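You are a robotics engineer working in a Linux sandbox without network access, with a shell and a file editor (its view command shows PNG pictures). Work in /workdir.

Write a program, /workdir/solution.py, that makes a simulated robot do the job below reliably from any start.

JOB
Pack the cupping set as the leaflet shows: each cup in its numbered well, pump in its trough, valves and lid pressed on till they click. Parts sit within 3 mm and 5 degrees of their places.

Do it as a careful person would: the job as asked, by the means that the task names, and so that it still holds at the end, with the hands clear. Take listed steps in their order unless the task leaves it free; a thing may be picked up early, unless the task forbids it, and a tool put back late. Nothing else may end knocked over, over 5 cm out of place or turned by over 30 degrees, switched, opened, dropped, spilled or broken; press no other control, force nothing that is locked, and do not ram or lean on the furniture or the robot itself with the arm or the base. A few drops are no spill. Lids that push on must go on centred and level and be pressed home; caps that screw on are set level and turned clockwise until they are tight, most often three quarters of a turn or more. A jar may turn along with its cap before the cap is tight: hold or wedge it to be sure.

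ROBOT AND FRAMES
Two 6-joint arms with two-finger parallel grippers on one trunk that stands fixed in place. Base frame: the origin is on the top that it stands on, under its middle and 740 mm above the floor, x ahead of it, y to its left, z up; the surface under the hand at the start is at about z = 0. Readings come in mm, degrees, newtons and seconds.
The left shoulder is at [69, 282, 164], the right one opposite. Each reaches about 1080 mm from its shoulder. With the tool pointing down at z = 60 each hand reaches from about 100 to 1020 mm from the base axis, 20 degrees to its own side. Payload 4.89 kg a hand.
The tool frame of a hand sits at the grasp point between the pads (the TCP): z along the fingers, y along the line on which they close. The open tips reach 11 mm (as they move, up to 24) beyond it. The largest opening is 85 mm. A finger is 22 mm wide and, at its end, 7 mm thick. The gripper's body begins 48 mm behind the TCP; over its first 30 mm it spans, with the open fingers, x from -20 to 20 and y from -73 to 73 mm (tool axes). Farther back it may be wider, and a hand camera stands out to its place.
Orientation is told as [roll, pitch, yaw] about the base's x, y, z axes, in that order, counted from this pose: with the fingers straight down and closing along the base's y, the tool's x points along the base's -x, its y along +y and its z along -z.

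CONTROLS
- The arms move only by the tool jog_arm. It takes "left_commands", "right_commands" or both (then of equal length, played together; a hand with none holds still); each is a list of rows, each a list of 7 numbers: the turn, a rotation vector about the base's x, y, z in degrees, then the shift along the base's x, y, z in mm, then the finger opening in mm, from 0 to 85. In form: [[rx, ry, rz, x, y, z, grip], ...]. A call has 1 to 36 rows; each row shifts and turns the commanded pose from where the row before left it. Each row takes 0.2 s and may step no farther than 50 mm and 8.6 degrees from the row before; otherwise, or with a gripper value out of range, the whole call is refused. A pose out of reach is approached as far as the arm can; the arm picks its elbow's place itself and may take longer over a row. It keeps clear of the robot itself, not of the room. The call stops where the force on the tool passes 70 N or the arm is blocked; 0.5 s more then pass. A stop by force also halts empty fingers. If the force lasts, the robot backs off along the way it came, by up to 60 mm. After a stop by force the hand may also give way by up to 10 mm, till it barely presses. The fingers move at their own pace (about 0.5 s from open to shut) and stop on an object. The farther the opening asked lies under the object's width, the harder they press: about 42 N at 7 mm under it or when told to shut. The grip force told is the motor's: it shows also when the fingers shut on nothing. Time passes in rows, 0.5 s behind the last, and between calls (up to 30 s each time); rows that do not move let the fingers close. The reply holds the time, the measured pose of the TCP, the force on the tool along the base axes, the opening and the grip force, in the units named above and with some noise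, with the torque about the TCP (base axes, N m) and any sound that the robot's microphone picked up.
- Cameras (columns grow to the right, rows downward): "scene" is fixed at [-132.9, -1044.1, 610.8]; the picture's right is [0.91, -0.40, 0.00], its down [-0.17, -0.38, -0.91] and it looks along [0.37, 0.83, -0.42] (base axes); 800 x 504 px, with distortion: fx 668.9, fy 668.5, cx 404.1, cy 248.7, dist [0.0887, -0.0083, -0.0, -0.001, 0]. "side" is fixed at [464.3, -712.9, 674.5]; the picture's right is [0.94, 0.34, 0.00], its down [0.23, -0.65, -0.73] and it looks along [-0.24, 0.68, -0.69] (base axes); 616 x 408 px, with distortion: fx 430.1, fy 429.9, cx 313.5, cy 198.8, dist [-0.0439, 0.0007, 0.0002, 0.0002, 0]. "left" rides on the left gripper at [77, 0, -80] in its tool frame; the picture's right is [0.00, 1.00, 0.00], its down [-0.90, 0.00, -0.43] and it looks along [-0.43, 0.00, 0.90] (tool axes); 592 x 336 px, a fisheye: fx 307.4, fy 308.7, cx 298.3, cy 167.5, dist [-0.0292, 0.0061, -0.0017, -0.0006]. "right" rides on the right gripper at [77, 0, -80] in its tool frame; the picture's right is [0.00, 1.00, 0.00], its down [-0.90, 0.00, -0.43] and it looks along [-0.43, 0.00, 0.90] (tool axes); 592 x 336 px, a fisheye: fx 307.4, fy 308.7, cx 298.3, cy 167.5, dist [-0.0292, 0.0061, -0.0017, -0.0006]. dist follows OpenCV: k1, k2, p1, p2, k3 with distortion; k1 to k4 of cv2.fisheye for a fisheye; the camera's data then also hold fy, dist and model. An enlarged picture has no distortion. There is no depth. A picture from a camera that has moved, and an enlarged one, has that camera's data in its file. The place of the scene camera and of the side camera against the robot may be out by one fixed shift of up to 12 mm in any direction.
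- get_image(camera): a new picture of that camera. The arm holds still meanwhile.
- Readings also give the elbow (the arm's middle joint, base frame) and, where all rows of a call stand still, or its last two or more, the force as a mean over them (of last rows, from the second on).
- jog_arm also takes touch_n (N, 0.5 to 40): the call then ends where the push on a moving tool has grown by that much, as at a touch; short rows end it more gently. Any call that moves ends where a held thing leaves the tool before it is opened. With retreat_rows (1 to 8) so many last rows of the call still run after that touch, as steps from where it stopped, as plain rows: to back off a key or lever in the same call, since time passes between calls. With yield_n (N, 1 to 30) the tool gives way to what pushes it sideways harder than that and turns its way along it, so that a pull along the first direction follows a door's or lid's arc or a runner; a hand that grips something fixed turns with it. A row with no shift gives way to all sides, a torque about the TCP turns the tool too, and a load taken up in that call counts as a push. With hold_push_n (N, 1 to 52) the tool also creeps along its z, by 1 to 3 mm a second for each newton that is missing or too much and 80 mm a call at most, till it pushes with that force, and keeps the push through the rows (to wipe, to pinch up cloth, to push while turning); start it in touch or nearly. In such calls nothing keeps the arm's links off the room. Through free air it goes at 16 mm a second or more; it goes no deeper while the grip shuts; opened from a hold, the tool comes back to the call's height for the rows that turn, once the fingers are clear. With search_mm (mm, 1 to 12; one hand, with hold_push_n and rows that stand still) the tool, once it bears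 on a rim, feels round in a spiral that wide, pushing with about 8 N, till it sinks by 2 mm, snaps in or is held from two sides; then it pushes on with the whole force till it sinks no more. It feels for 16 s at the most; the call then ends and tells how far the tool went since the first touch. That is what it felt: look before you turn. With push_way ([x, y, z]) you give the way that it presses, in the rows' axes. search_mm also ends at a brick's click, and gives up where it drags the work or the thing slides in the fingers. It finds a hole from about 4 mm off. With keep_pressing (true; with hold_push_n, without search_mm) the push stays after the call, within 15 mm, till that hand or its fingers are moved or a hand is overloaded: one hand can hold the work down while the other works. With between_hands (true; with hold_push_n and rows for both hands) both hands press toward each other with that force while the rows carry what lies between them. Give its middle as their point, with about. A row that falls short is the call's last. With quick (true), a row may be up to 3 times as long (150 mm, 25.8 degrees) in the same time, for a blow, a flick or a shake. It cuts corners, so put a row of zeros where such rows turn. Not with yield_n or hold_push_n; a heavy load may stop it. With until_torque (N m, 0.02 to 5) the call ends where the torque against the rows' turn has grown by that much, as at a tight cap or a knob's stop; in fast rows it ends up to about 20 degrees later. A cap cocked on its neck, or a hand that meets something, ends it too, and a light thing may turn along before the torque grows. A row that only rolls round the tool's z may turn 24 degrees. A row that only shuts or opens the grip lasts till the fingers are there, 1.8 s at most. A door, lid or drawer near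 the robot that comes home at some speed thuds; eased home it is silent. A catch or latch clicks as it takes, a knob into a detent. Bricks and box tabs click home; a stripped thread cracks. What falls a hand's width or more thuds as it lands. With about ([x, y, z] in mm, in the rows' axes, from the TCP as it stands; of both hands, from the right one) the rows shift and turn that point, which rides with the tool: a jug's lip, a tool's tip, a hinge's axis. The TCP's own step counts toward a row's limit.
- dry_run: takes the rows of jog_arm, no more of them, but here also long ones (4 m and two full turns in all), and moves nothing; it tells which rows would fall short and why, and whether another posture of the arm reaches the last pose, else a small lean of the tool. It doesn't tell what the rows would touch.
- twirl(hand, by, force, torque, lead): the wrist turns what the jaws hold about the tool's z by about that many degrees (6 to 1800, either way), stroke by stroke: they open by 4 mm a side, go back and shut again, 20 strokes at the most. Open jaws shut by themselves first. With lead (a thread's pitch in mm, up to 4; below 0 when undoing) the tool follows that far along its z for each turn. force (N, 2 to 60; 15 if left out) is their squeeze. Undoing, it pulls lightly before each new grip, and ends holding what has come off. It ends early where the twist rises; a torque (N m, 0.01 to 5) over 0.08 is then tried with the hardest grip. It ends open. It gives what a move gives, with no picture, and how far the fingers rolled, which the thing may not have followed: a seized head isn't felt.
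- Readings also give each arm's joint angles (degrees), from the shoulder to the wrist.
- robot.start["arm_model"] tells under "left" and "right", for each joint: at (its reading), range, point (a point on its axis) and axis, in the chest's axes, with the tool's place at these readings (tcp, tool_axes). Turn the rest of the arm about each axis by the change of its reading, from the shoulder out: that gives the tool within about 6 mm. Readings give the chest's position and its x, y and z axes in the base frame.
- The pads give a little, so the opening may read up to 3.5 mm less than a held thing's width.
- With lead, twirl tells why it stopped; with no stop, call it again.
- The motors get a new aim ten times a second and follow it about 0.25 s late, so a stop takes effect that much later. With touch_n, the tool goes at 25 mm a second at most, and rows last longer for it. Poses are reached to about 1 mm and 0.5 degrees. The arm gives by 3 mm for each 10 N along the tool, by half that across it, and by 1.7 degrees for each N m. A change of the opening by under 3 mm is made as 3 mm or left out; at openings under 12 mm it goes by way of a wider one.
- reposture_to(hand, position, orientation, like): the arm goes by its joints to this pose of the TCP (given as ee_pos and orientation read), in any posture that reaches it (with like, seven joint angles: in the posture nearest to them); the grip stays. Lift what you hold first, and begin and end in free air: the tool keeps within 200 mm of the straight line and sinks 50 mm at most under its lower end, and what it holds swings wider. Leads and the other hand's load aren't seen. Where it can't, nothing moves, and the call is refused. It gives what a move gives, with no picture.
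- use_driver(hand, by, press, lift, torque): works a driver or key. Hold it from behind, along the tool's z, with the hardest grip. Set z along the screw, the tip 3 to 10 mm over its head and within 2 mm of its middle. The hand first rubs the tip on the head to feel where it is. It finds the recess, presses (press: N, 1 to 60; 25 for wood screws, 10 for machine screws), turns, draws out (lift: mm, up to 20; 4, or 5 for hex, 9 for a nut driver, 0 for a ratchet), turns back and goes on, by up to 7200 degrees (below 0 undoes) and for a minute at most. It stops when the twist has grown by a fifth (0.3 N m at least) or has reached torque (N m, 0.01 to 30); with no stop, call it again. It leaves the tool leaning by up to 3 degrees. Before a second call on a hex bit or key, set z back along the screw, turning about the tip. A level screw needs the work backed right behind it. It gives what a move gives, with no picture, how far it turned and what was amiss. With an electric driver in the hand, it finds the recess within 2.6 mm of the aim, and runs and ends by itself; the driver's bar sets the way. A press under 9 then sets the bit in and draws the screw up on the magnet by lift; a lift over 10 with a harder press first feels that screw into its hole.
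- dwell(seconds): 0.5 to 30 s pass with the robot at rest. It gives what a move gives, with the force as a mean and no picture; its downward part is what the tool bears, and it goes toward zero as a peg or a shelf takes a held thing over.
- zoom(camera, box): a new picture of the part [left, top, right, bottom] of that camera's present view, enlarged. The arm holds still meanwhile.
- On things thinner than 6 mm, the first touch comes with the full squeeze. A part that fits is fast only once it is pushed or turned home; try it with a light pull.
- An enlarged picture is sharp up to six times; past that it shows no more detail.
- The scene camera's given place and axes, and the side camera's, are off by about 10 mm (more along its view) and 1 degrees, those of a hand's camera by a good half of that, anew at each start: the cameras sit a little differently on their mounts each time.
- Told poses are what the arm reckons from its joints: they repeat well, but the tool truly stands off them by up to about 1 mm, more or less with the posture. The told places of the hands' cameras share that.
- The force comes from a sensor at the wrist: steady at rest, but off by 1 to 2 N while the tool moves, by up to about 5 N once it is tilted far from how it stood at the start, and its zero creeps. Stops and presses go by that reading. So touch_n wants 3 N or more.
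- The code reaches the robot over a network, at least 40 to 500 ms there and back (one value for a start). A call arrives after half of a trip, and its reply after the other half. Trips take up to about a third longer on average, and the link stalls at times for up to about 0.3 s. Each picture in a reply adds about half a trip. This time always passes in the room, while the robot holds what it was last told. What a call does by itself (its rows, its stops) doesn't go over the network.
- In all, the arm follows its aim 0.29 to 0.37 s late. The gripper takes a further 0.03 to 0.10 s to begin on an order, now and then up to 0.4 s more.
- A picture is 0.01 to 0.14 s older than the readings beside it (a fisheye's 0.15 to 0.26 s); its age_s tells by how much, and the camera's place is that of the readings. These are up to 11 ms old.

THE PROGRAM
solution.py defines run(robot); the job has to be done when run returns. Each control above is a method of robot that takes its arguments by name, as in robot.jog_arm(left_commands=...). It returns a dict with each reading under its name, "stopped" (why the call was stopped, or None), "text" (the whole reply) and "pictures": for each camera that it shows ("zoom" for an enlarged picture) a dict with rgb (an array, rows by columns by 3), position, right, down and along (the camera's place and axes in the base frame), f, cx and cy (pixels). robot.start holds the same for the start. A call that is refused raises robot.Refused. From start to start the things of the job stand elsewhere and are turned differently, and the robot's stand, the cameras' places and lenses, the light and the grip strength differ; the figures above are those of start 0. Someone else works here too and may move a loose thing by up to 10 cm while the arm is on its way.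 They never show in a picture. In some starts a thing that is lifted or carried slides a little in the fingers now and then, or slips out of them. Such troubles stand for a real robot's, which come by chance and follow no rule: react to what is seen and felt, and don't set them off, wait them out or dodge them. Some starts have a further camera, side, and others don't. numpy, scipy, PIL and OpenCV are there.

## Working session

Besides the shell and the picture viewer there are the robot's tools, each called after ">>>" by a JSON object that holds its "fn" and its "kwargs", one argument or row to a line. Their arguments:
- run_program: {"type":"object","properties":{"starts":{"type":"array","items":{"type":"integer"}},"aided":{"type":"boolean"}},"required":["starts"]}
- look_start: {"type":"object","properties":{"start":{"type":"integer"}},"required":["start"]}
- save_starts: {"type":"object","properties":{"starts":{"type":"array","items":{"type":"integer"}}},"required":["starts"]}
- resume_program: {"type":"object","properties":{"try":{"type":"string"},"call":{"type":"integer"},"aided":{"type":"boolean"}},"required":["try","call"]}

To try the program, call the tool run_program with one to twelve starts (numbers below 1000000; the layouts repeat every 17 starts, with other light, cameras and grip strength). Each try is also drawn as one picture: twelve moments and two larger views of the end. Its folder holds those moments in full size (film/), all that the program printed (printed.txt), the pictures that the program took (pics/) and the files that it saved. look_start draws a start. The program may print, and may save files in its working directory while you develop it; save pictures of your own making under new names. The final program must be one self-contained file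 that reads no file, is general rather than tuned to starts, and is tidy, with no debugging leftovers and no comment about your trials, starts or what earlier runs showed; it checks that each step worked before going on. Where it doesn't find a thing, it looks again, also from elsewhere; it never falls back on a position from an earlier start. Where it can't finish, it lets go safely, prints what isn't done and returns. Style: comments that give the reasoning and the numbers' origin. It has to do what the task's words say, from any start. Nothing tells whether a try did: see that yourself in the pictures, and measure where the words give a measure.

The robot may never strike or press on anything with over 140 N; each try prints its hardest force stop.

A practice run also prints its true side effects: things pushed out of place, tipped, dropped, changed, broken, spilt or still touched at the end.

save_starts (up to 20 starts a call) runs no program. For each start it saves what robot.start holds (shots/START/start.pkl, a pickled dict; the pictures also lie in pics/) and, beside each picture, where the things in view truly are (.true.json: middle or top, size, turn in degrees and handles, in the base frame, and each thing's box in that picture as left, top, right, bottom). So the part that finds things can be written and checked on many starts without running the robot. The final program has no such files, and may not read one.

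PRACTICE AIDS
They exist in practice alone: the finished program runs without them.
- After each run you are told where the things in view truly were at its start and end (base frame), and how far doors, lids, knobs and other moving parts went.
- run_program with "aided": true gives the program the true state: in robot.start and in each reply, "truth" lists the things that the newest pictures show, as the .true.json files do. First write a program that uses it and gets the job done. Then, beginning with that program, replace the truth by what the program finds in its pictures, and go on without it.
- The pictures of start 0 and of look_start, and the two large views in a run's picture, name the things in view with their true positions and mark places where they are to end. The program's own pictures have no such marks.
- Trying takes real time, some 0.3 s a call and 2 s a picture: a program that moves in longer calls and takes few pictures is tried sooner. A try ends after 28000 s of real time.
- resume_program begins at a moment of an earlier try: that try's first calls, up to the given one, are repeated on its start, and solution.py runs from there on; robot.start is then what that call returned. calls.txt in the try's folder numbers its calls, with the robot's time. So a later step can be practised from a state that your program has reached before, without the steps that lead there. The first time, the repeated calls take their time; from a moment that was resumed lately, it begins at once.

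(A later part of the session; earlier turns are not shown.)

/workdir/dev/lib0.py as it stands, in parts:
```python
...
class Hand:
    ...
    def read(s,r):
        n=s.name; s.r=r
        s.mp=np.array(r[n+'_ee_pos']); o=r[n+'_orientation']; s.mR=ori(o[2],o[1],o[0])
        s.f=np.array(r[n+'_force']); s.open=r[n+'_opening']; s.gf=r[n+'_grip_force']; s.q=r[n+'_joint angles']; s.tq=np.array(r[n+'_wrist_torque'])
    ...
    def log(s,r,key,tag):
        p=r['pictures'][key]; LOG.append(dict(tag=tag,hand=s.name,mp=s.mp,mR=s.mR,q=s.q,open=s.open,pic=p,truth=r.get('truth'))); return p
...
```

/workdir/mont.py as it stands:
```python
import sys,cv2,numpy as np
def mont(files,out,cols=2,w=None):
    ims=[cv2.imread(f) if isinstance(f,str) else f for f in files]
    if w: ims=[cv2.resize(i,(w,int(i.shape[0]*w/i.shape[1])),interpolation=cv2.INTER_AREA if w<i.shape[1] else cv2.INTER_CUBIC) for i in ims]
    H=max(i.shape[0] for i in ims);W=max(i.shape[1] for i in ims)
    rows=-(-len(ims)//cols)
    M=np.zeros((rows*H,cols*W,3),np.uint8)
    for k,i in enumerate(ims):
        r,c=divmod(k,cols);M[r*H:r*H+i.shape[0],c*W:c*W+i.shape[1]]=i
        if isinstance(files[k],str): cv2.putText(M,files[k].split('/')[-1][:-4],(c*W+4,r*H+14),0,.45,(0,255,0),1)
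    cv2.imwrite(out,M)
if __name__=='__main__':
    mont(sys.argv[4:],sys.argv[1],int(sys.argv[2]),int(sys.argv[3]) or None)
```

```bash
cd /workdir; cat > dev/ov.py <<'EOF'
import pickle,numpy as np,cv2,sys
sys.path.insert(0,'.')
from mont import mont
from scipy.spatial.transform import Rotation as Rot
np.set_printoptions(suppress=True,precision=2,linewidth=160)
a=np.arctan2(.43,.9028)
C0=np.array([[0,1,0],[-np.cos(a),0,-np.sin(a)],[-np.sin(a),0,np.cos(a)]]).T
M={'right':np.array([0.03,-2.5,-7.83,-0.11,1.03,-0.51]),'left':np.array([2.71,8.43,-8.61,-0.05,0.33,-0.02])}
def Rz(d): return Rot.from_euler('z',d,degrees=True).as_matrix()
def cam(e):
    m=M[e['hand']]; p=e['pic']; C=np.array([p['right'],p['down'],p['along']]).T; Rt=C@C0.T
    return e['mp']+Rt@([77,0,-80]+m[:3]), C@Rot.from_rotvec(m[3:6],degrees=True).as_matrix(), p['f'],p['cx'],p['cy']
def proj(c,P):
    v=(np.array(P)-c[0])@c[1]; return c[2]*v[...,:2]/v[...,2:]+[c[3],c[4]]
def rect(e,O,U,V,w,h,s):
    X,Y=np.meshgrid(np.arange(-w,w,1/s),np.arange(h,-h,-1/s))
    u=proj(cam(e),O+X[...,None]*U+Y[...,None]*V).astype('f')
    im=cv2.remap(e['pic']['rgb'][:,:,::-1].copy(),u[...,0],u[...,1],cv2.INTER_CUBIC)
    for k in range(-int(w//10)*10,int(w),10): cv2.line(im,(int((k+w)*s),0),(int((k+w)*s),12 if k else 30),(0,0,255))
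    for k in range(-int(h//10)*10,int(h),10): cv2.line(im,(0,int((h-k)*s)),(12 if k else 30,int((h-k)*s)),(0,0,255))
    return im
EOF
cat > dev/a2.py <<'EOF'
exec(open('dev/ov.py').read())
import glob
LOG=pickle.load(open(sorted(glob.glob('runs/*/log.pkl'))[-1],'rb'))
ims=[]
for e in LOG[:11:2]:
    if 'cup' in e['tag']: O=np.array([t for t in e['truth'] if t['name']==e['tag']][0]['centre']);O[2]=40; w=45
    else: O=np.array([264,-165,14.]); w=18
    d=O-cam(e)[0]; print(np.degrees(np.arctan2(-d[2],np.hypot(d[0],d[1])))); U=np.array([d[1],-d[0],0])/np.hypot(d[0],d[1])
    ims.append(rect(e,O,U,np.array([0,0,1.]),w,w,270/w))
mont(ims,'view/a.png',3)
mont([e['pic']['rgb'][:,:,::-1] for e in LOG[1:10:2]+LOG[17:]],'view/b.png',4,420)
EOF
python3 dev/a2.py
```

```text
22.35701401427211
27.34836630106432
17.49278275861263
25.77268258359997
39.15336577816363
48.20799028975971
```

View /workdir/view/a.png

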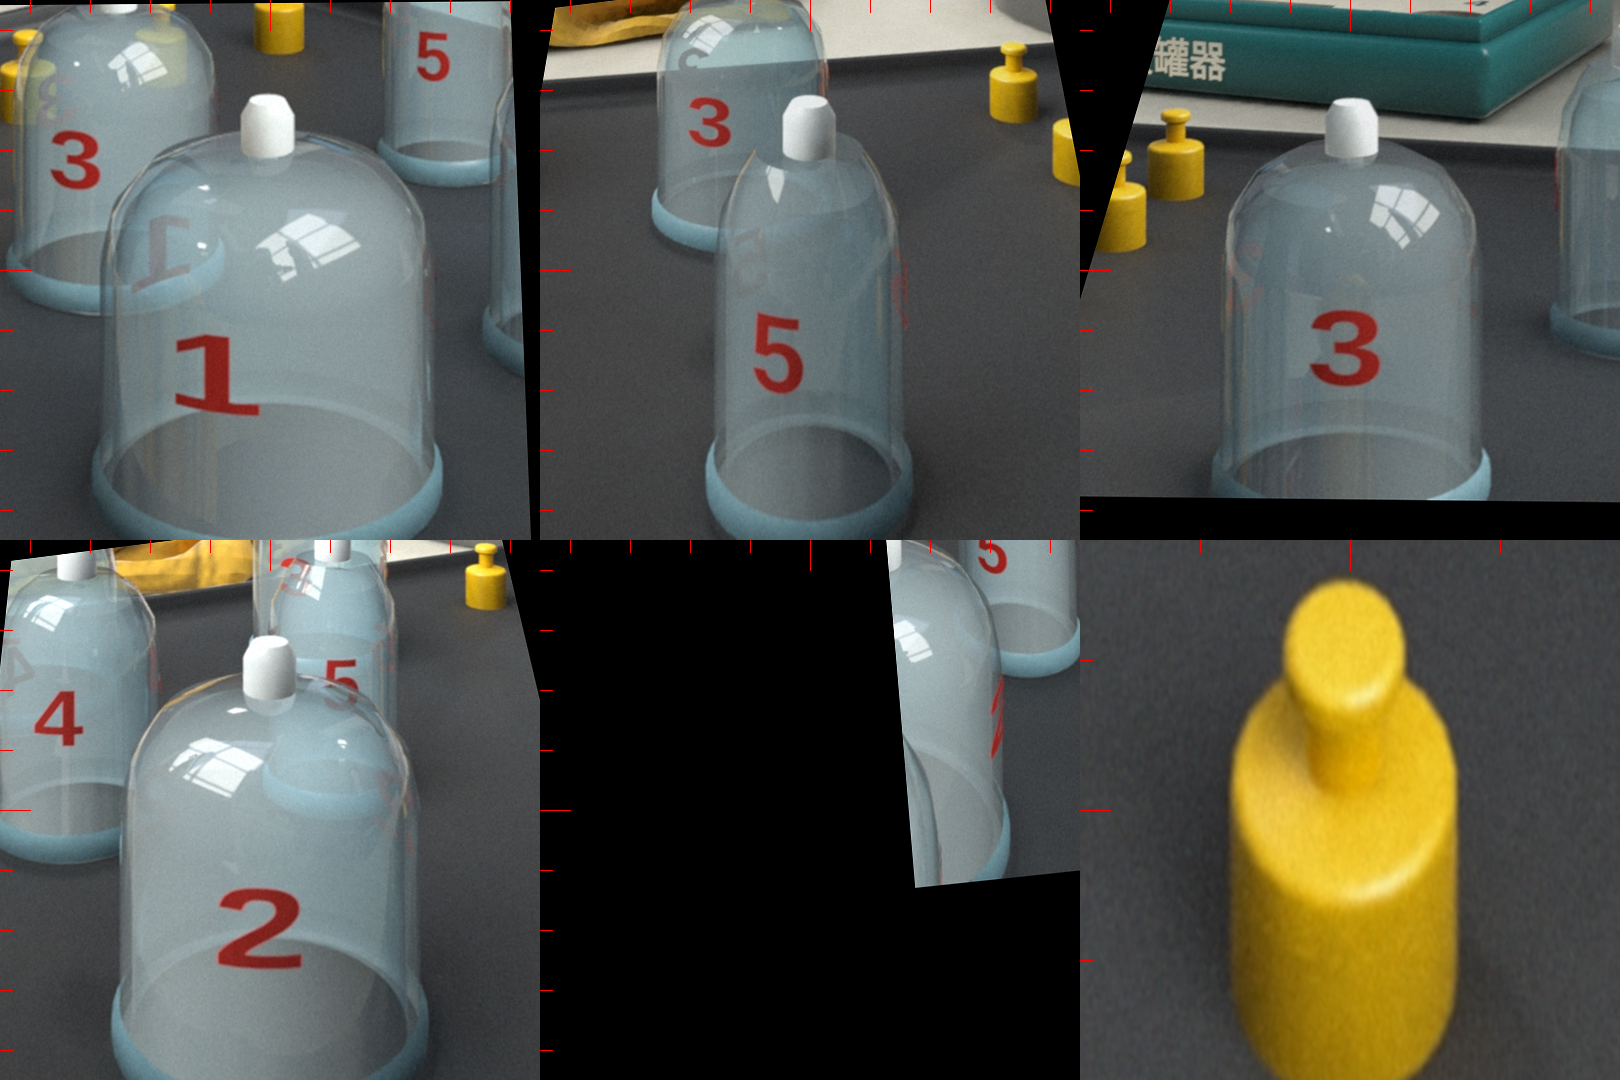

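View /workdir/view/b.png

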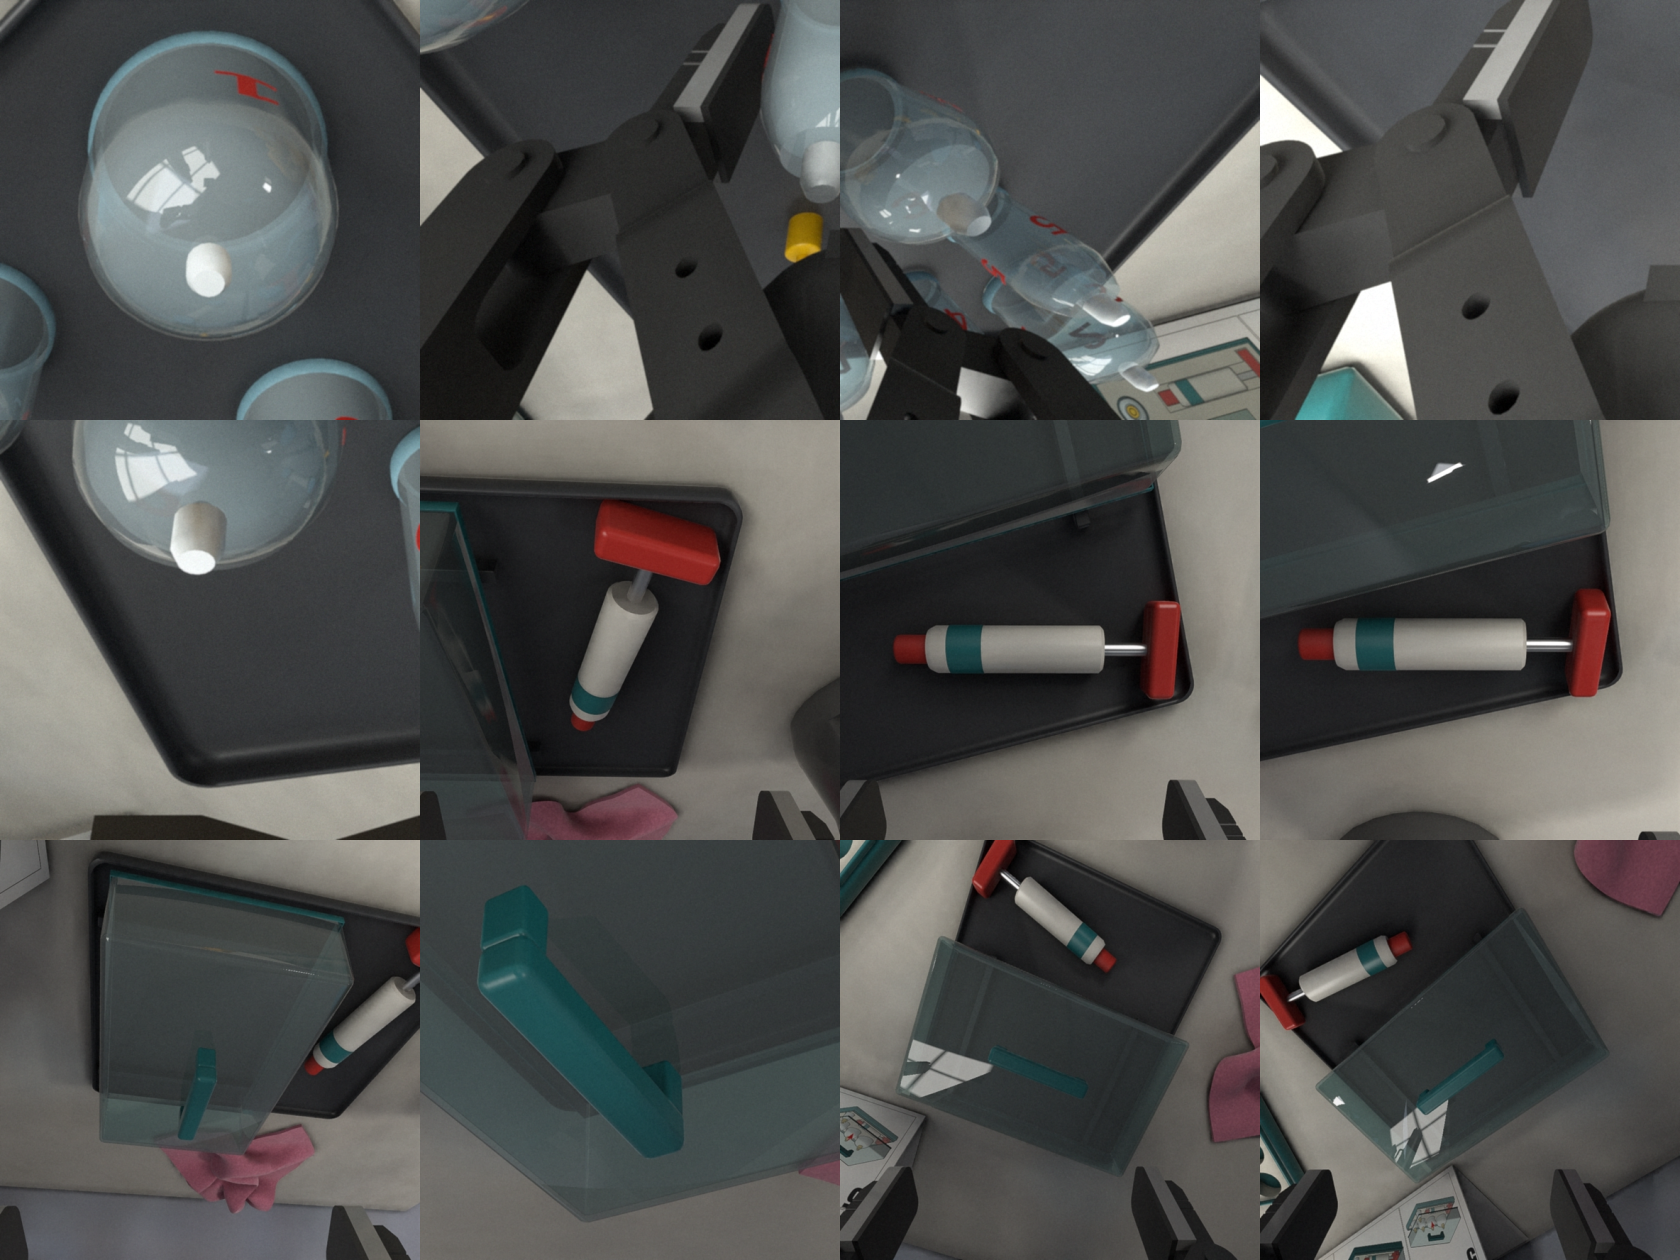

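```bash
cd /workdir; cat > dev/lib1.py <<'EOF'
import numpy as np, pickle, cv2, math
from scipy.spatial.transform import Rotation as Rot
np.set_printoptions(suppress=True,precision=2,linewidth=160)
DOWN=np.diag([-1.,1.,-1.]); UP=np.array([0,0,1.])
def rot(v): return Rot.from_rotvec(v,degrees=True).as_matrix()
def rotvec(R): return Rot.from_matrix(R).as_rotvec(degrees=True)
def Rz(d): return rot([0,0,d])
def ori(yaw,pitch=0,roll=0): return Rot.from_euler('xyz',[roll,pitch,yaw],degrees=True).as_matrix()@DOWN
def wrap(a): return (a+180)%360-180
def tip(w): return 11+np.sqrt(57.15**2-(w/2-5.5)**2)-43.6
def split(R):
    q=Rot.from_matrix(R@DOWN).as_quat(); yaw=wrap(np.degrees(2*np.arctan2(q[2],q[3])))
    return yaw, rotvec(Rz(-yaw)@R@DOWN)
LOG=[]
class Hand:
    def __init__(s,robot,name):
        s.robot,s.name=robot,name; s.side=1 if name=='left' else -1; s.read(robot.start); s.rebase(); s.grip=85. if s.open>80 else s.open
    def rebase(s): s.p,s.R=s.mp.copy(),s.mR.copy()
    def read(s,r):
        n=s.name; s.r=r
        s.mp=np.array(r[n+'_ee_pos']); o=r[n+'_orientation']; s.mR=ori(o[2],o[1],o[0])
        s.f=np.array(r[n+'_force']); s.open=r[n+'_opening']; s.gf=r[n+'_grip_force']; s.q=r[n+'_joint angles']; s.tq=np.array(r[n+'_wrist_torque'])
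    def jog(s,rows,**k):
        rows=[[round(float(v),1) for v in x] for x in rows]
        r=s.robot.jog_arm(**{s.name+'_commands':rows},**k); s.read(r)
        for x in rows: s.p=s.p+x[3:6]; s.R=rot(x[:3])@s.R
        s.grip=rows[-1][6]
        if r['stopped'] or 'hold_push_n' in k or np.linalg.norm(s.p-s.mp)>3: s.rebase()
        return r
    def yaw_of(s,p,R):
        w=p-242*R[:,2]-[60,420*s.side,0]; mid=np.degrees(np.arctan2(w[1],w[0])+s.side*np.arcsin(min(1,133/np.hypot(w[0],w[1]))))
        return mid+wrap(split(R)[0]-mid)
    def rows(s,p,R,grip,step=45):
        y0,y1=s.yaw_of(s.p,s.R),s.yaw_of(p,R); l0,l1=split(s.R)[1],split(R)[1]
        n=max(1,int(np.ceil(max(np.linalg.norm(p-s.p)/step,(abs(y1-y0)+np.linalg.norm(l1-l0))/8))))
        a,A=s.p,s.R; out=[]
        for t in np.arange(1,n+1)/n:
            d=np.round(s.p+t*(p-s.p)-a,1); w=np.round(rotvec(Rz(y0+t*(y1-y0))@rot(l0+t*(l1-l0))@DOWN@A.T),1)
            a,A=a+d,rot(w)@A; out.append([*w,*d,grip])
        return out
    def go(s,p,R=None,grip=None,step=45,still=2,**k):
        p=np.array(p,float); R=s.R if R is None else R; grip=s.grip if grip is None else grip
        rows=s.rows(p,R,grip,step)+[[0]*6+[grip]]*still
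        for i in range(0,len(rows),36):
            r=s.jog(rows[i:i+36],**k)
            if r['stopped']: print('STOPPED',r['stopped']); return r
        if np.linalg.norm(s.mp-p)>4 and not k: print(r['text']); save(); raise RuntimeError('fell short')
        return r
    def fine(s,p,R=None,tol=.3):
        p=np.array(p,float); s.go(p,R)
        for k in range(6):
            e=p-s.mp
            if np.hypot(e[0],e[1])<tol and abs(e[2])<.6: break
            b=np.array([3,-3,4.]); g=s.grip
            s.jog([[0,0,0,*(b+e*.8),g],[0]*6+[g],[0,0,0,*(-b/2),g],[0,0,0,*(-b/2),g],[0]*6+[g],[0]*6+[g]])
        print('   fine',k,s.mp-p)
    def squeeze(s,g): return s.jog([[0]*6+[g]]*4)
    def show(s,tag=''):
        extra=[l for l in s.r['text'].split('\n') if not any(k in l for k in('left_','right_','clock','chest','head pan','joints allow'))]
        print(tag,'t',s.r['clock'],'err',np.round(s.mp-s.p,1),'p',s.mp,'o',s.r[s.name+'_orientation'],'f',s.f,'tq',s.tq,'open',s.open,s.gf,extra)
    def log(s,r,key,tag):
        p=r['pictures'][key]; LOG.append(dict(tag=tag,hand=s.name,mp=s.mp,mR=s.mR,q=s.q,open=s.open,pic=p,truth=r.get('truth'))); s.truth=r.get('truth'); return p
    def image(s,tag=''): return s.log(s.robot.get_image(camera=s.name),s.name,tag)
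    def zoom(s,box,tag=''): return s.log(s.robot.zoom(camera=s.name,box=[int(b) for b in box]),'zoom',tag)
    def zoom_at(s,P,half,tag=''):
        c=s.mp+s.mR@[77,0,-85]; a=np.radians(25.45)
        C=s.mR@np.array([[0,1,0],[-np.cos(a),0,-np.sin(a)],[-np.sin(a),0,np.cos(a)]]).T
        v=C.T@(np.array(P)-c); r=np.hypot(v[0],v[1]); th=np.arctan2(r,v[2]); u=np.array([298.3,167.5])+307.4*th*(1-.0292*th*th)*v[:2]/r
        h=307.4*half/np.linalg.norm(v)
        hy=max(2,min(h,u[1],336-u[1])); hx=max(2,min(h,u[0],592-u[0])); box=[u[0]-hx,u[1]-hy,u[0]+hx,u[1]+hy]
        try: return s.zoom(box,tag)
        except s.robot.Refused as e: print('refused',box,e)
    def view(s,P,dist,yaw,pitch=0,roll=0,grip=None):
        R=ori(yaw,pitch,roll); a=np.radians(25.45-8)
        al=R@[-np.sin(a),0,np.cos(a)]
        return s.go(np.array(P)-al*dist-R@[77,0,-80],R,grip,still=3)
def save(): pickle.dump(LOG,open('log.pkl','wb'))
WELLS=np.array([(-88,36,0),(-19,36,0),(44,36,0),(99,36,0),(99,-36,0.)])
CUPS=['largest','large','middle','small','smallest']
EOF
cat > dev/e7.py <<'EOF'
def run(robot):
    L,R=Hand(robot,'left'),Hand(robot,'right')
    T={t['name']:t for t in robot.start['truth']}
    L.go([400,450,380],still=0)
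    R.go([380,-250,300])
    cs=T['cupping case']; cy=cs['yaw']; C=np.array([*cs['centre'][:2],0])
    for k,n in enumerate(CUPS):
        t=T[n+' suction cup']; c=np.array([*t['centre'][:2],0]); w=56-6*k
        gy=t['yaw']+90+[45,-45,45,0,0][k]; z=4+31+tip(w)
        R.go(c+UP*130,ori(gy),grip=min(85,w+16)); R.zoom([100,20,492,316],'precup%d'%k)
        R.go(c+UP*z,step=20); R.show('down'); R.squeeze(w-8); R.show('grip')
        R.go(c+UP*(z+85),step=30); R.show('up'); R.zoom([150,60,442,336],'held%d'%k)
        W=C+Rz(cy)@WELLS[k]
        R.go(W+UP*(z+85),ori(cy+(90 if k==4 else 0))); R.zoom([100,20,492,316],'high%d'%k)
        R.fine(W+UP*(z+30)); R.zoom([100,20,492,316],'hover%d'%k)
        R.go(W+UP*(z-5),step=5,still=0,touch_n=5); R.show('seat z=%.1f'%z)
        R.squeeze(w+6); R.go(W+UP*130); R.show('left')
    R.view(C+UP*30,330,0); R.zoom_at(C+UP*30,150,'cups in')
    print([(t['name'],t['centre'],t['tilt'],t['foot_top_z']) for t in R.truth if 'cup' in t['name']])
    V=[t for t in robot.start['truth'] if 'valve' in t['name']]
    for k in range(5):
        c=np.array([*V[k]['centre'][:2],0]); az=np.degrees(np.arctan2(c[1]+420,c[0]-60)); lean=0 if k<2 else 20
        O=ori(az,lean); e=O[:,2]*tip(15); h=3 if lean==0 else 5.5
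        R.go(c-e+UP*110,O,grip=35); R.zoom([150,60,442,336],'prevalve%d'%k)
        R.go(c-e+UP*(4+h),step=20); R.show('down'); R.squeeze(5); R.show('grip')
        R.go(c-e+UP*110,step=30); R.zoom([220,180,380,336],'heldvalve%d'%k)
        W=C+Rz(cy)@WELLS[k]; O=ori(cy+(90 if k==3 else 0),lean); e=O[:,2]*tip(15)
        R.go(W-e+UP*(68+h+28),O); R.zoom([200,130,400,330],'hovervalve%d'%k)
        R.fine(W-e+UP*(68+h+3)+[0,0,1,2,0][k]*Rz(cy)[:,0])
        R.go(W-e+UP*(55+h),step=3,still=0,touch_n=5); R.show('touch, valve bottom %.1f'%(R.mp[2]+e[2]-h))
        for F in (10,20,30,45):
            R.jog([[0]*6+[5]]*8,hold_push_n=F,push_way=[0,0,-1]); R.show('push %d, bottom %.1f'%(F,R.mp[2]+e[2]-h))
            if 'click' in R.r['text']: print(R.r.keys()); break
        R.squeeze(28); R.go(W-e+UP*130); R.zoom([200,100,400,300],'valve on%d'%k)
        print([(t['centre'],t['tilt'],t['foot_top_z']) for t in R.truth if 'valve' in t['name']])
    save()
EOF
cat dev/lib1.py dev/e7.py > solution.py
```

```text
(no output)
```

>>> {"fn": "run_program", "kwargs": {
  "starts": [0],
  "aided": true
}}

```text
start 0: the program crashed; ended at 205 s after 106 calls; force stops 0; side effects: none; picture: runs/009_start0/film.png
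truly, at the start (base frame, mm): cupping case middle [282.0, 50.0, 17.0], turned -27.0 degrees; largest suction cup middle [387.0, -381.0, 36.0], turned -107.0 degrees; large suction cup middle [433.0, -228.0, 36.0], turned -107.0 degrees; middle suction cup middle [316.0, -323.0, 36.0], turned -107.0 degrees; small suction cup middle [415.0, -306.0, 36.0], turned -107.0 degrees; smallest suction cup middle [349.0, -229.0, 36.0], turned -107.0 degrees; hand suction pump middle [273.0, 325.0, 18.0], turned 73.0 degrees; yellow valve middle [264.0, -165.0, 15.0], turned 73.0 degrees; yellow valve middle [251.0, -209.0, 15.0], turned 73.0 degrees; yellow valve middle [238.0, -253.0, 15.0], turned 73.0 degrees; yellow valve middle [225.0, -297.0, 15.0], turned 73.0 degrees; yellow valve middle [211.0, -341.0, 15.0], turned 73.0 degrees; cupping case lid middle [421.0, 365.0, 62.0], turned -92.0 degrees; cupping set leaflet middle [635.0, 40.0, 133.0], turned -90.0 degrees; black cupping tray middle [319.0, -277.0, 6.0], turned -107.0 degrees; black pump tray middle [367.0, 366.0, 7.0], turned -92.0 degrees
truly, at the end (base frame, mm): cupping case middle [282.0, 50.0, 17.0], turned -27.0 degrees; largest suction cup middle [221.0, 123.0, 38.0], turned -162.0 degrees; large suction cup middle [281.0, 91.0, 38.0], turned -71.0 degrees; middle suction cup middle [337.0, 62.0, 38.0], turned -162.0 degrees; small suction cup middle [387.0, 38.0, 38.0], turned -117.0 degrees; smallest suction cup middle [354.0, -27.0, 38.0], turned -17.0 degrees; hand suction pump middle [273.0, 325.0, 18.0], turned 73.0 degrees; yellow valve middle [221.0, 123.0, 74.0], turned -4.0 degrees; yellow valve middle [251.0, -209.0, 15.0], turned 73.0 degrees; yellow valve middle [238.0, -253.0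, 15.0], turned 73.0 degrees; yellow valve middle [225.0, -297.0, 15.0], turned 73.0 degrees; yellow valve middle [211.0, -341.0, 15.0], turned 73.0 degrees; cupping case lid middle [421.0, 365.0, 62.0], turned -92.0 degrees; black pump tray middle [367.0, 366.0, 7.0], turned -92.0 degrees; cupping set leaflet middle [635.0, 40.0, 133.0], turned -90.0 degrees; black cupping tray middle [319.0, -277.0, 6.0], turned -107.0 degrees
ol changed by as much as was asked; the commanded pose now lies on the row's line, as far along as the tool got
touch, valve bottom 63.4 t 189.7 err [0. 0. 0.] p [220.6 122.3  90.9] o [0.0, 0.0, -27.0] f [-0.1 -0.9  1. ] tq [ 0.11 -0.01  0.01] open 14.8 36.0 ["stopped in row 5 (right hand): the force on the tool changed by as much as was asked; the commanded pose now lies on the row's line, as far along as the tool got"]
push 10, bottom 63.3 t 192.3 err [0. 0. 0.] p [220.6 122.3  90.8] o [0.2, 0.0, -27.0] f [-0.2 -0.3  9.4] tq [ 0.08 -0.02  0.  ] open 14.8 36.5 []
push 20, bottom 63.1 t 194.9 err [0. 0. 0.] p [220.7 122.8  90.6] o [0.2, 0.0, -27.0] f [-2. -3. 19.] tq [0.06 0.   0.  ] open 14.8 36.2 []
push 30, bottom 58.2 t 197.5 err [0. 0. 0.] p [220.5 123.   85.7] o [0.1, 0.0, -26.9] f [-2.7 -4.6 29.3] tq [-0.13  0.09  0.  ] open 14.8 36.0 ['heard: snap']
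push 45, bottom 58.1 t 200.1 err [0. 0. 0.] p [220.5 123.   85.6] o [0.0, 0.0, -26.9] f [-4.6 -8.4 44. ] tq [-0.25  0.16  0.  ] open 14.8 35.7 []
clock: 205.0
left_ee_pos: [400.0, 449.7, 380.1]
left_orientation: [0.1, 0.1, 0.0]
left_force: [0.0, 0.5, 0.3]
left_mean force: [0.07, 0.36, 0.14]
left_wrist_torque: [-0.05, 0.01, 0.0]
left_opening: 85.2
left_grip_force: 0.0
left_joint angles: [-28.0, -23.8, 0.0, 103.7, 79.8, 90.1, -28.0]
left_elbow: [-88.0, 333.0, 552.9]
right_ee_pos: [219.2, 120.3, 136.5]
right_orientation: [0.0, 0.0, -27.0]
right_force: [0.0, -0.2, -0.7]
right_mean force: [-0.51, -0.49, -0.12]
right_wrist_torque: [0.03, -0.01, -0.01]
right_opening: 28.3
right_grip_force: 0.1
right_joint angles: [59.8, 14.7, 0.0, 105.3, 120.0, 90.0, 86.8]
right_elbow: [108.1, -323.0, 575.1]
right joints allow a turn about the tool's z of: [80.0, -260.0]
chest position: [-0.1, 0.1, 163.9]
chest axes: [[1.0, 0.0, 0.0], [0.0, 1.0, 0.0], [0.0, 0.0, 1.0]]
Traceback (most recent call last):
  File "solution.py", line 113, in run
    R.squeeze(28); R.go(W-e+UP*130); R.zoom([200,100,400,300],'valve on%d'%k)
                   ~~~~^^^^^^^^^^^^
  File "solution.py", line 47, in go
    if np.linalg.norm(s.mp-p)>4 and not k: print(r['text']); save(); raise RuntimeError('fell short')
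                                                                     ^^^^^^^^^^^^^^^^^^^^^^^^^^^^^^^^
RuntimeError: fell short
```

```bash
cd /workdir; D=$(ls -d runs/* | tail -1); grep -v '^down\|^up\|^left' $D/printed.txt | cut -c1-330 | head -60
```

```text
grip t 12.1 err [-0.2  0.2 -0.1] p [ 386.8 -380.8   54.8] o [-0.2, 0.0, 28.0] f [-0.2 -0.1  0.5] tq [0.01 0.   0.  ] open 57.1 33.3 []
   fine 5 [ 0.26  0.17 -0.53]
STOPPED stopped in row 7 (right hand): the force on the tool changed by as much as was asked; the commanded pose now lies on the row's line, as far along as the tool got
seat z=54.9 t 37.4 err [0. 0. 0.] p [220.3 122.1  56.9] o [0.0, -0.1, -26.9] f [ 0.1 -0.6  1.2] tq [0.07 0.   0.  ] open 57.1 33.2 ["stopped in row 7 (right hand): the force on the tool changed by as much as was asked; the commanded pose now lies on the row's line, as far along as the tool got"]
grip t 49.4 err [-0.7 -0.1  0. ] p [ 432.3 -228.1   56.1] o [-0.1, 0.0, -62.2] f [-0.2  0.   0.7] tq [ 0.01 -0.02  0.01] open 51.1 41.2 []
   fine 5 [-0.31 -0.    0.08]
STOPPED stopped in row 7 (right hand): the force on the tool changed by as much as was asked; the commanded pose now lies on the row's line, as far along as the tool got
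seat z=56.1 t 73.8 err [0. 0. 0.] p [281.   91.2  58. ] o [0.0, 0.1, -27.2] f [0.  0.3 0.8] tq [-0.04  0.   -0.01] open 51.1 41.7 ["stopped in row 7 (right hand): the force on the tool changed by as much as was asked; the commanded pose now lies on the row's line, as far along as the tool got"]
grip t 85.9 err [ 0.  -0.5  0.5] p [ 316.  -323.5   57.6] o [-0.1, 0.0, 28.1] f [-0.3  0.1  0.8] tq [ 0.01 -0.03 -0.01] open 45.1 34.6 []
   fine 1 [ 0.15 -0.   -0.22]
STOPPED stopped in row 7 (right hand): the force on the tool changed by as much as was asked; the commanded pose now lies on the row's line, as far along as the tool got
seat z=57.1 t 99.5 err [0. 0. 0.] p [337.3  62.   59.6] o [-0.2, 0.2, -26.9] f [-0.1  0.2  0.6] tq [ 0.   -0.02  0.01] open 45.1 34.6 ["stopped in row 7 (right hand): the force on the tool changed by as much as was asked; the commanded pose now lies on the row's line, as far along as the tool got"]
grip t 111.3 err [-0.1 -0.2 -0.1] p [ 414.9 -306.2   57.8] o [0.0, -0.4, -16.8] f [ 0.2 -0.3  0.5] tq [0.02 0.04 0.  ] open 40.0 36.0 []
   fine 5 [-0.45 -0.03 -0.03]
STOPPED stopped in row 7 (right hand): the force on the tool changed by as much as was asked; the commanded pose now lies on the row's line, as far along as the tool got
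seat z=57.9 t 135.7 err [0. 0. 0.] p [386.6  37.4  59.9] o [0.2, -0.1, -27.3] f [-0.2  0.   1.4] tq [-0.01 -0.01 -0.01] open 40.0 35.1 ["stopped in row 7 (right hand): the force on the tool changed by as much as was asked; the commanded pose now lies on the row's line, as far along as the tool got"]
grip t 146.9 err [-0.1 -0.8 -0.1] p [ 348.9 -229.8   58.5] o [-0.2, -0.1, -16.8] f [0.4 0.1 1.1] tq [-0.01  0.04  0.  ] open 34.0 37.9 []
   fine 0 [ 0.13 -0.18  0.32]
STOPPED stopped in row 8 (right hand): the force on the tool changed by as much as was asked; the commanded pose now lies on the row's line, as far along as the tool got
seat z=58.6 t 158.9 err [0. 0. 0.] p [354.  -27.   60.1] o [0.0, -0.2, 63.1] f [-0.1 -0.1  1.1] tq [ 0.05 -0.01  0.01] open 33.6 35.7 ["stopped in row 8 (right hand): the force on the tool changed by as much as was asked; the commanded pose now lies on the row's line, as far along as the tool got"]
[('cupping case', [282.0, 50.0, 17.0], 0, [0.0, 34.0]), ('largest suction cup', [220.0, 122.0, 38.0], 0, [6.0, 70.0]), ('large suction cup', [281.0, 91.0, 38.0], 0, [6.0, 70.0]), ('middle suction cup', [337.0, 62.0, 38.0], 0, [6.0, 70.0]), ('small suction cup', [387.0, 38.0, 38.0], 0, [6.0, 70.0]), ('smallest suction cup', [354.
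grip t 174.8 err [ 0.6 -0.7  0.1] p [ 264.6 -165.7   31.6] o [0.0, 0.3, 51.3] f [-0.2 -0.2  0.8] tq [ 0.02 -0.03  0.  ] open 14.8 36.2 []
   fine 2 [ 0.06 -0.23  0.09]
STOPPED stopped in row 5 (right hand): the force on the tool changed by as much as was asked; the commanded pose now lies on the row's line, as far along as the tool got
touch, valve bottom 63.4 t 189.7 err [0. 0. 0.] p [220.6 122.3  90.9] o [0.0, 0.0, -27.0] f [-0.1 -0.9  1. ] tq [ 0.11 -0.01  0.01] open 14.8 36.0 ["stopped in row 5 (right hand): the force on the tool changed by as much as was asked; the commanded pose now lies on the row's line, as far along as the tool got"]
push 10, bottom 63.3 t 192.3 err [0. 0. 0.] p [220.6 122.3  90.8] o [0.2, 0.0, -27.0] f [-0.2 -0.3  9.4] tq [ 0.08 -0.02  0.  ] open 14.8 36.5 []
push 20, bottom 63.1 t 194.9 err [0. 0. 0.] p [220.7 122.8  90.6] o [0.2, 0.0, -27.0] f [-2. -3. 19.] tq [0.06 0.   0.  ] open 14.8 36.2 []
push 30, bottom 58.2 t 197.5 err [0. 0. 0.] p [220.5 123.   85.7] o [0.1, 0.0, -26.9] f [-2.7 -4.6 29.3] tq [-0.13  0.09  0.  ] open 14.8 36.0 ['heard: snap']
push 45, bottom 58.1 t 200.1 err [0. 0. 0.] p [220.5 123.   85.6] o [0.0, 0.0, -26.9] f [-4.6 -8.4 44. ] tq [-0.25  0.16  0.  ] open 14.8 35.7 []
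clock: 205.0
right_ee_pos: [219.2, 120.3, 136.5]
right_orientation: [0.0, 0.0, -27.0]
right_force: [0.0, -0.2, -0.7]
right_mean force: [-0.51, -0.49, -0.12]
right_wrist_torque: [0.03, -0.01, -0.01]
right_opening: 28.3
right_grip_force: 0.1
right_joint angles: [59.8, 14.7, 0.0, 105.3, 120.0, 90.0, 86.8]
right_elbow: [108.1, -323.0, 575.1]
right joints allow a turn about the tool's z of: [80.0, -260.0]
chest position: [-0.1, 0.1, 163.9]
chest axes: [[1.0, 0.0, 0.0], [0.0, 1.0, 0.0], [0.0, 0.0, 1.0]]
Traceback (most recent call last):
  File "solution.py", line 113, in run
    R.squeeze(28); R.go(W-e+UP*130); R.zoom([200,100,400,300],'valve on%d'%k)
                   ~~~~^^^^^^^^^^^^
  File "solution.py", line 47, in go
    if np.linalg.norm(s.mp-p)>4 and not k: print(r['text']); save(); raise RuntimeError('fell short')
                                                                     ^^^^^^^^^^^^^^^^^^^^^^^^^^^^^^^^
RuntimeError: fell short
```

```bash
cd /workdir; D=runs/009_start0; tail -32 $D/calls.txt | tr '\n' ';'; P=$D/pics; python3 mont.py view/a.png 4 420 $(ls $P/*_zoom.png | sed -n '1,4p;17,24p')
```

```text
75 142.5 s zoom;76 145.0 s jog_arm;77 146.9 s jog_arm;78 149.0 s jog_arm;79 149.4 s zoom;80 153.2 s jog_arm;81 153.6 s zoom;82 155.6 s jog_arm;83 156.1 s zoom;84 158.9 s jog_arm;85 160.9 s jog_arm;86 162.7 s jog_arm;87 165.9 s jog_arm;88 166.3 s zoom;89 169.4 s jog_arm;90 169.8 s zoom;91 172.6 s jog_arm;92 174.8 s jog_arm;93 177.0 s jog_arm;94 177.4 s zoom;95 181.1 s jog_arm;96 181.5 s zoom;97 183.3 s jog_arm;98 185.6 s jog_arm;99 187.8 s jog_arm;100 189.7 s jog_arm;101 192.3 s jog_arm;102 194.9 s jog_arm;103 197.5 s jog_arm;104 200.1 s jog_arm;105 203.2 s jog_arm;106 205.0 s jog_arm;
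```

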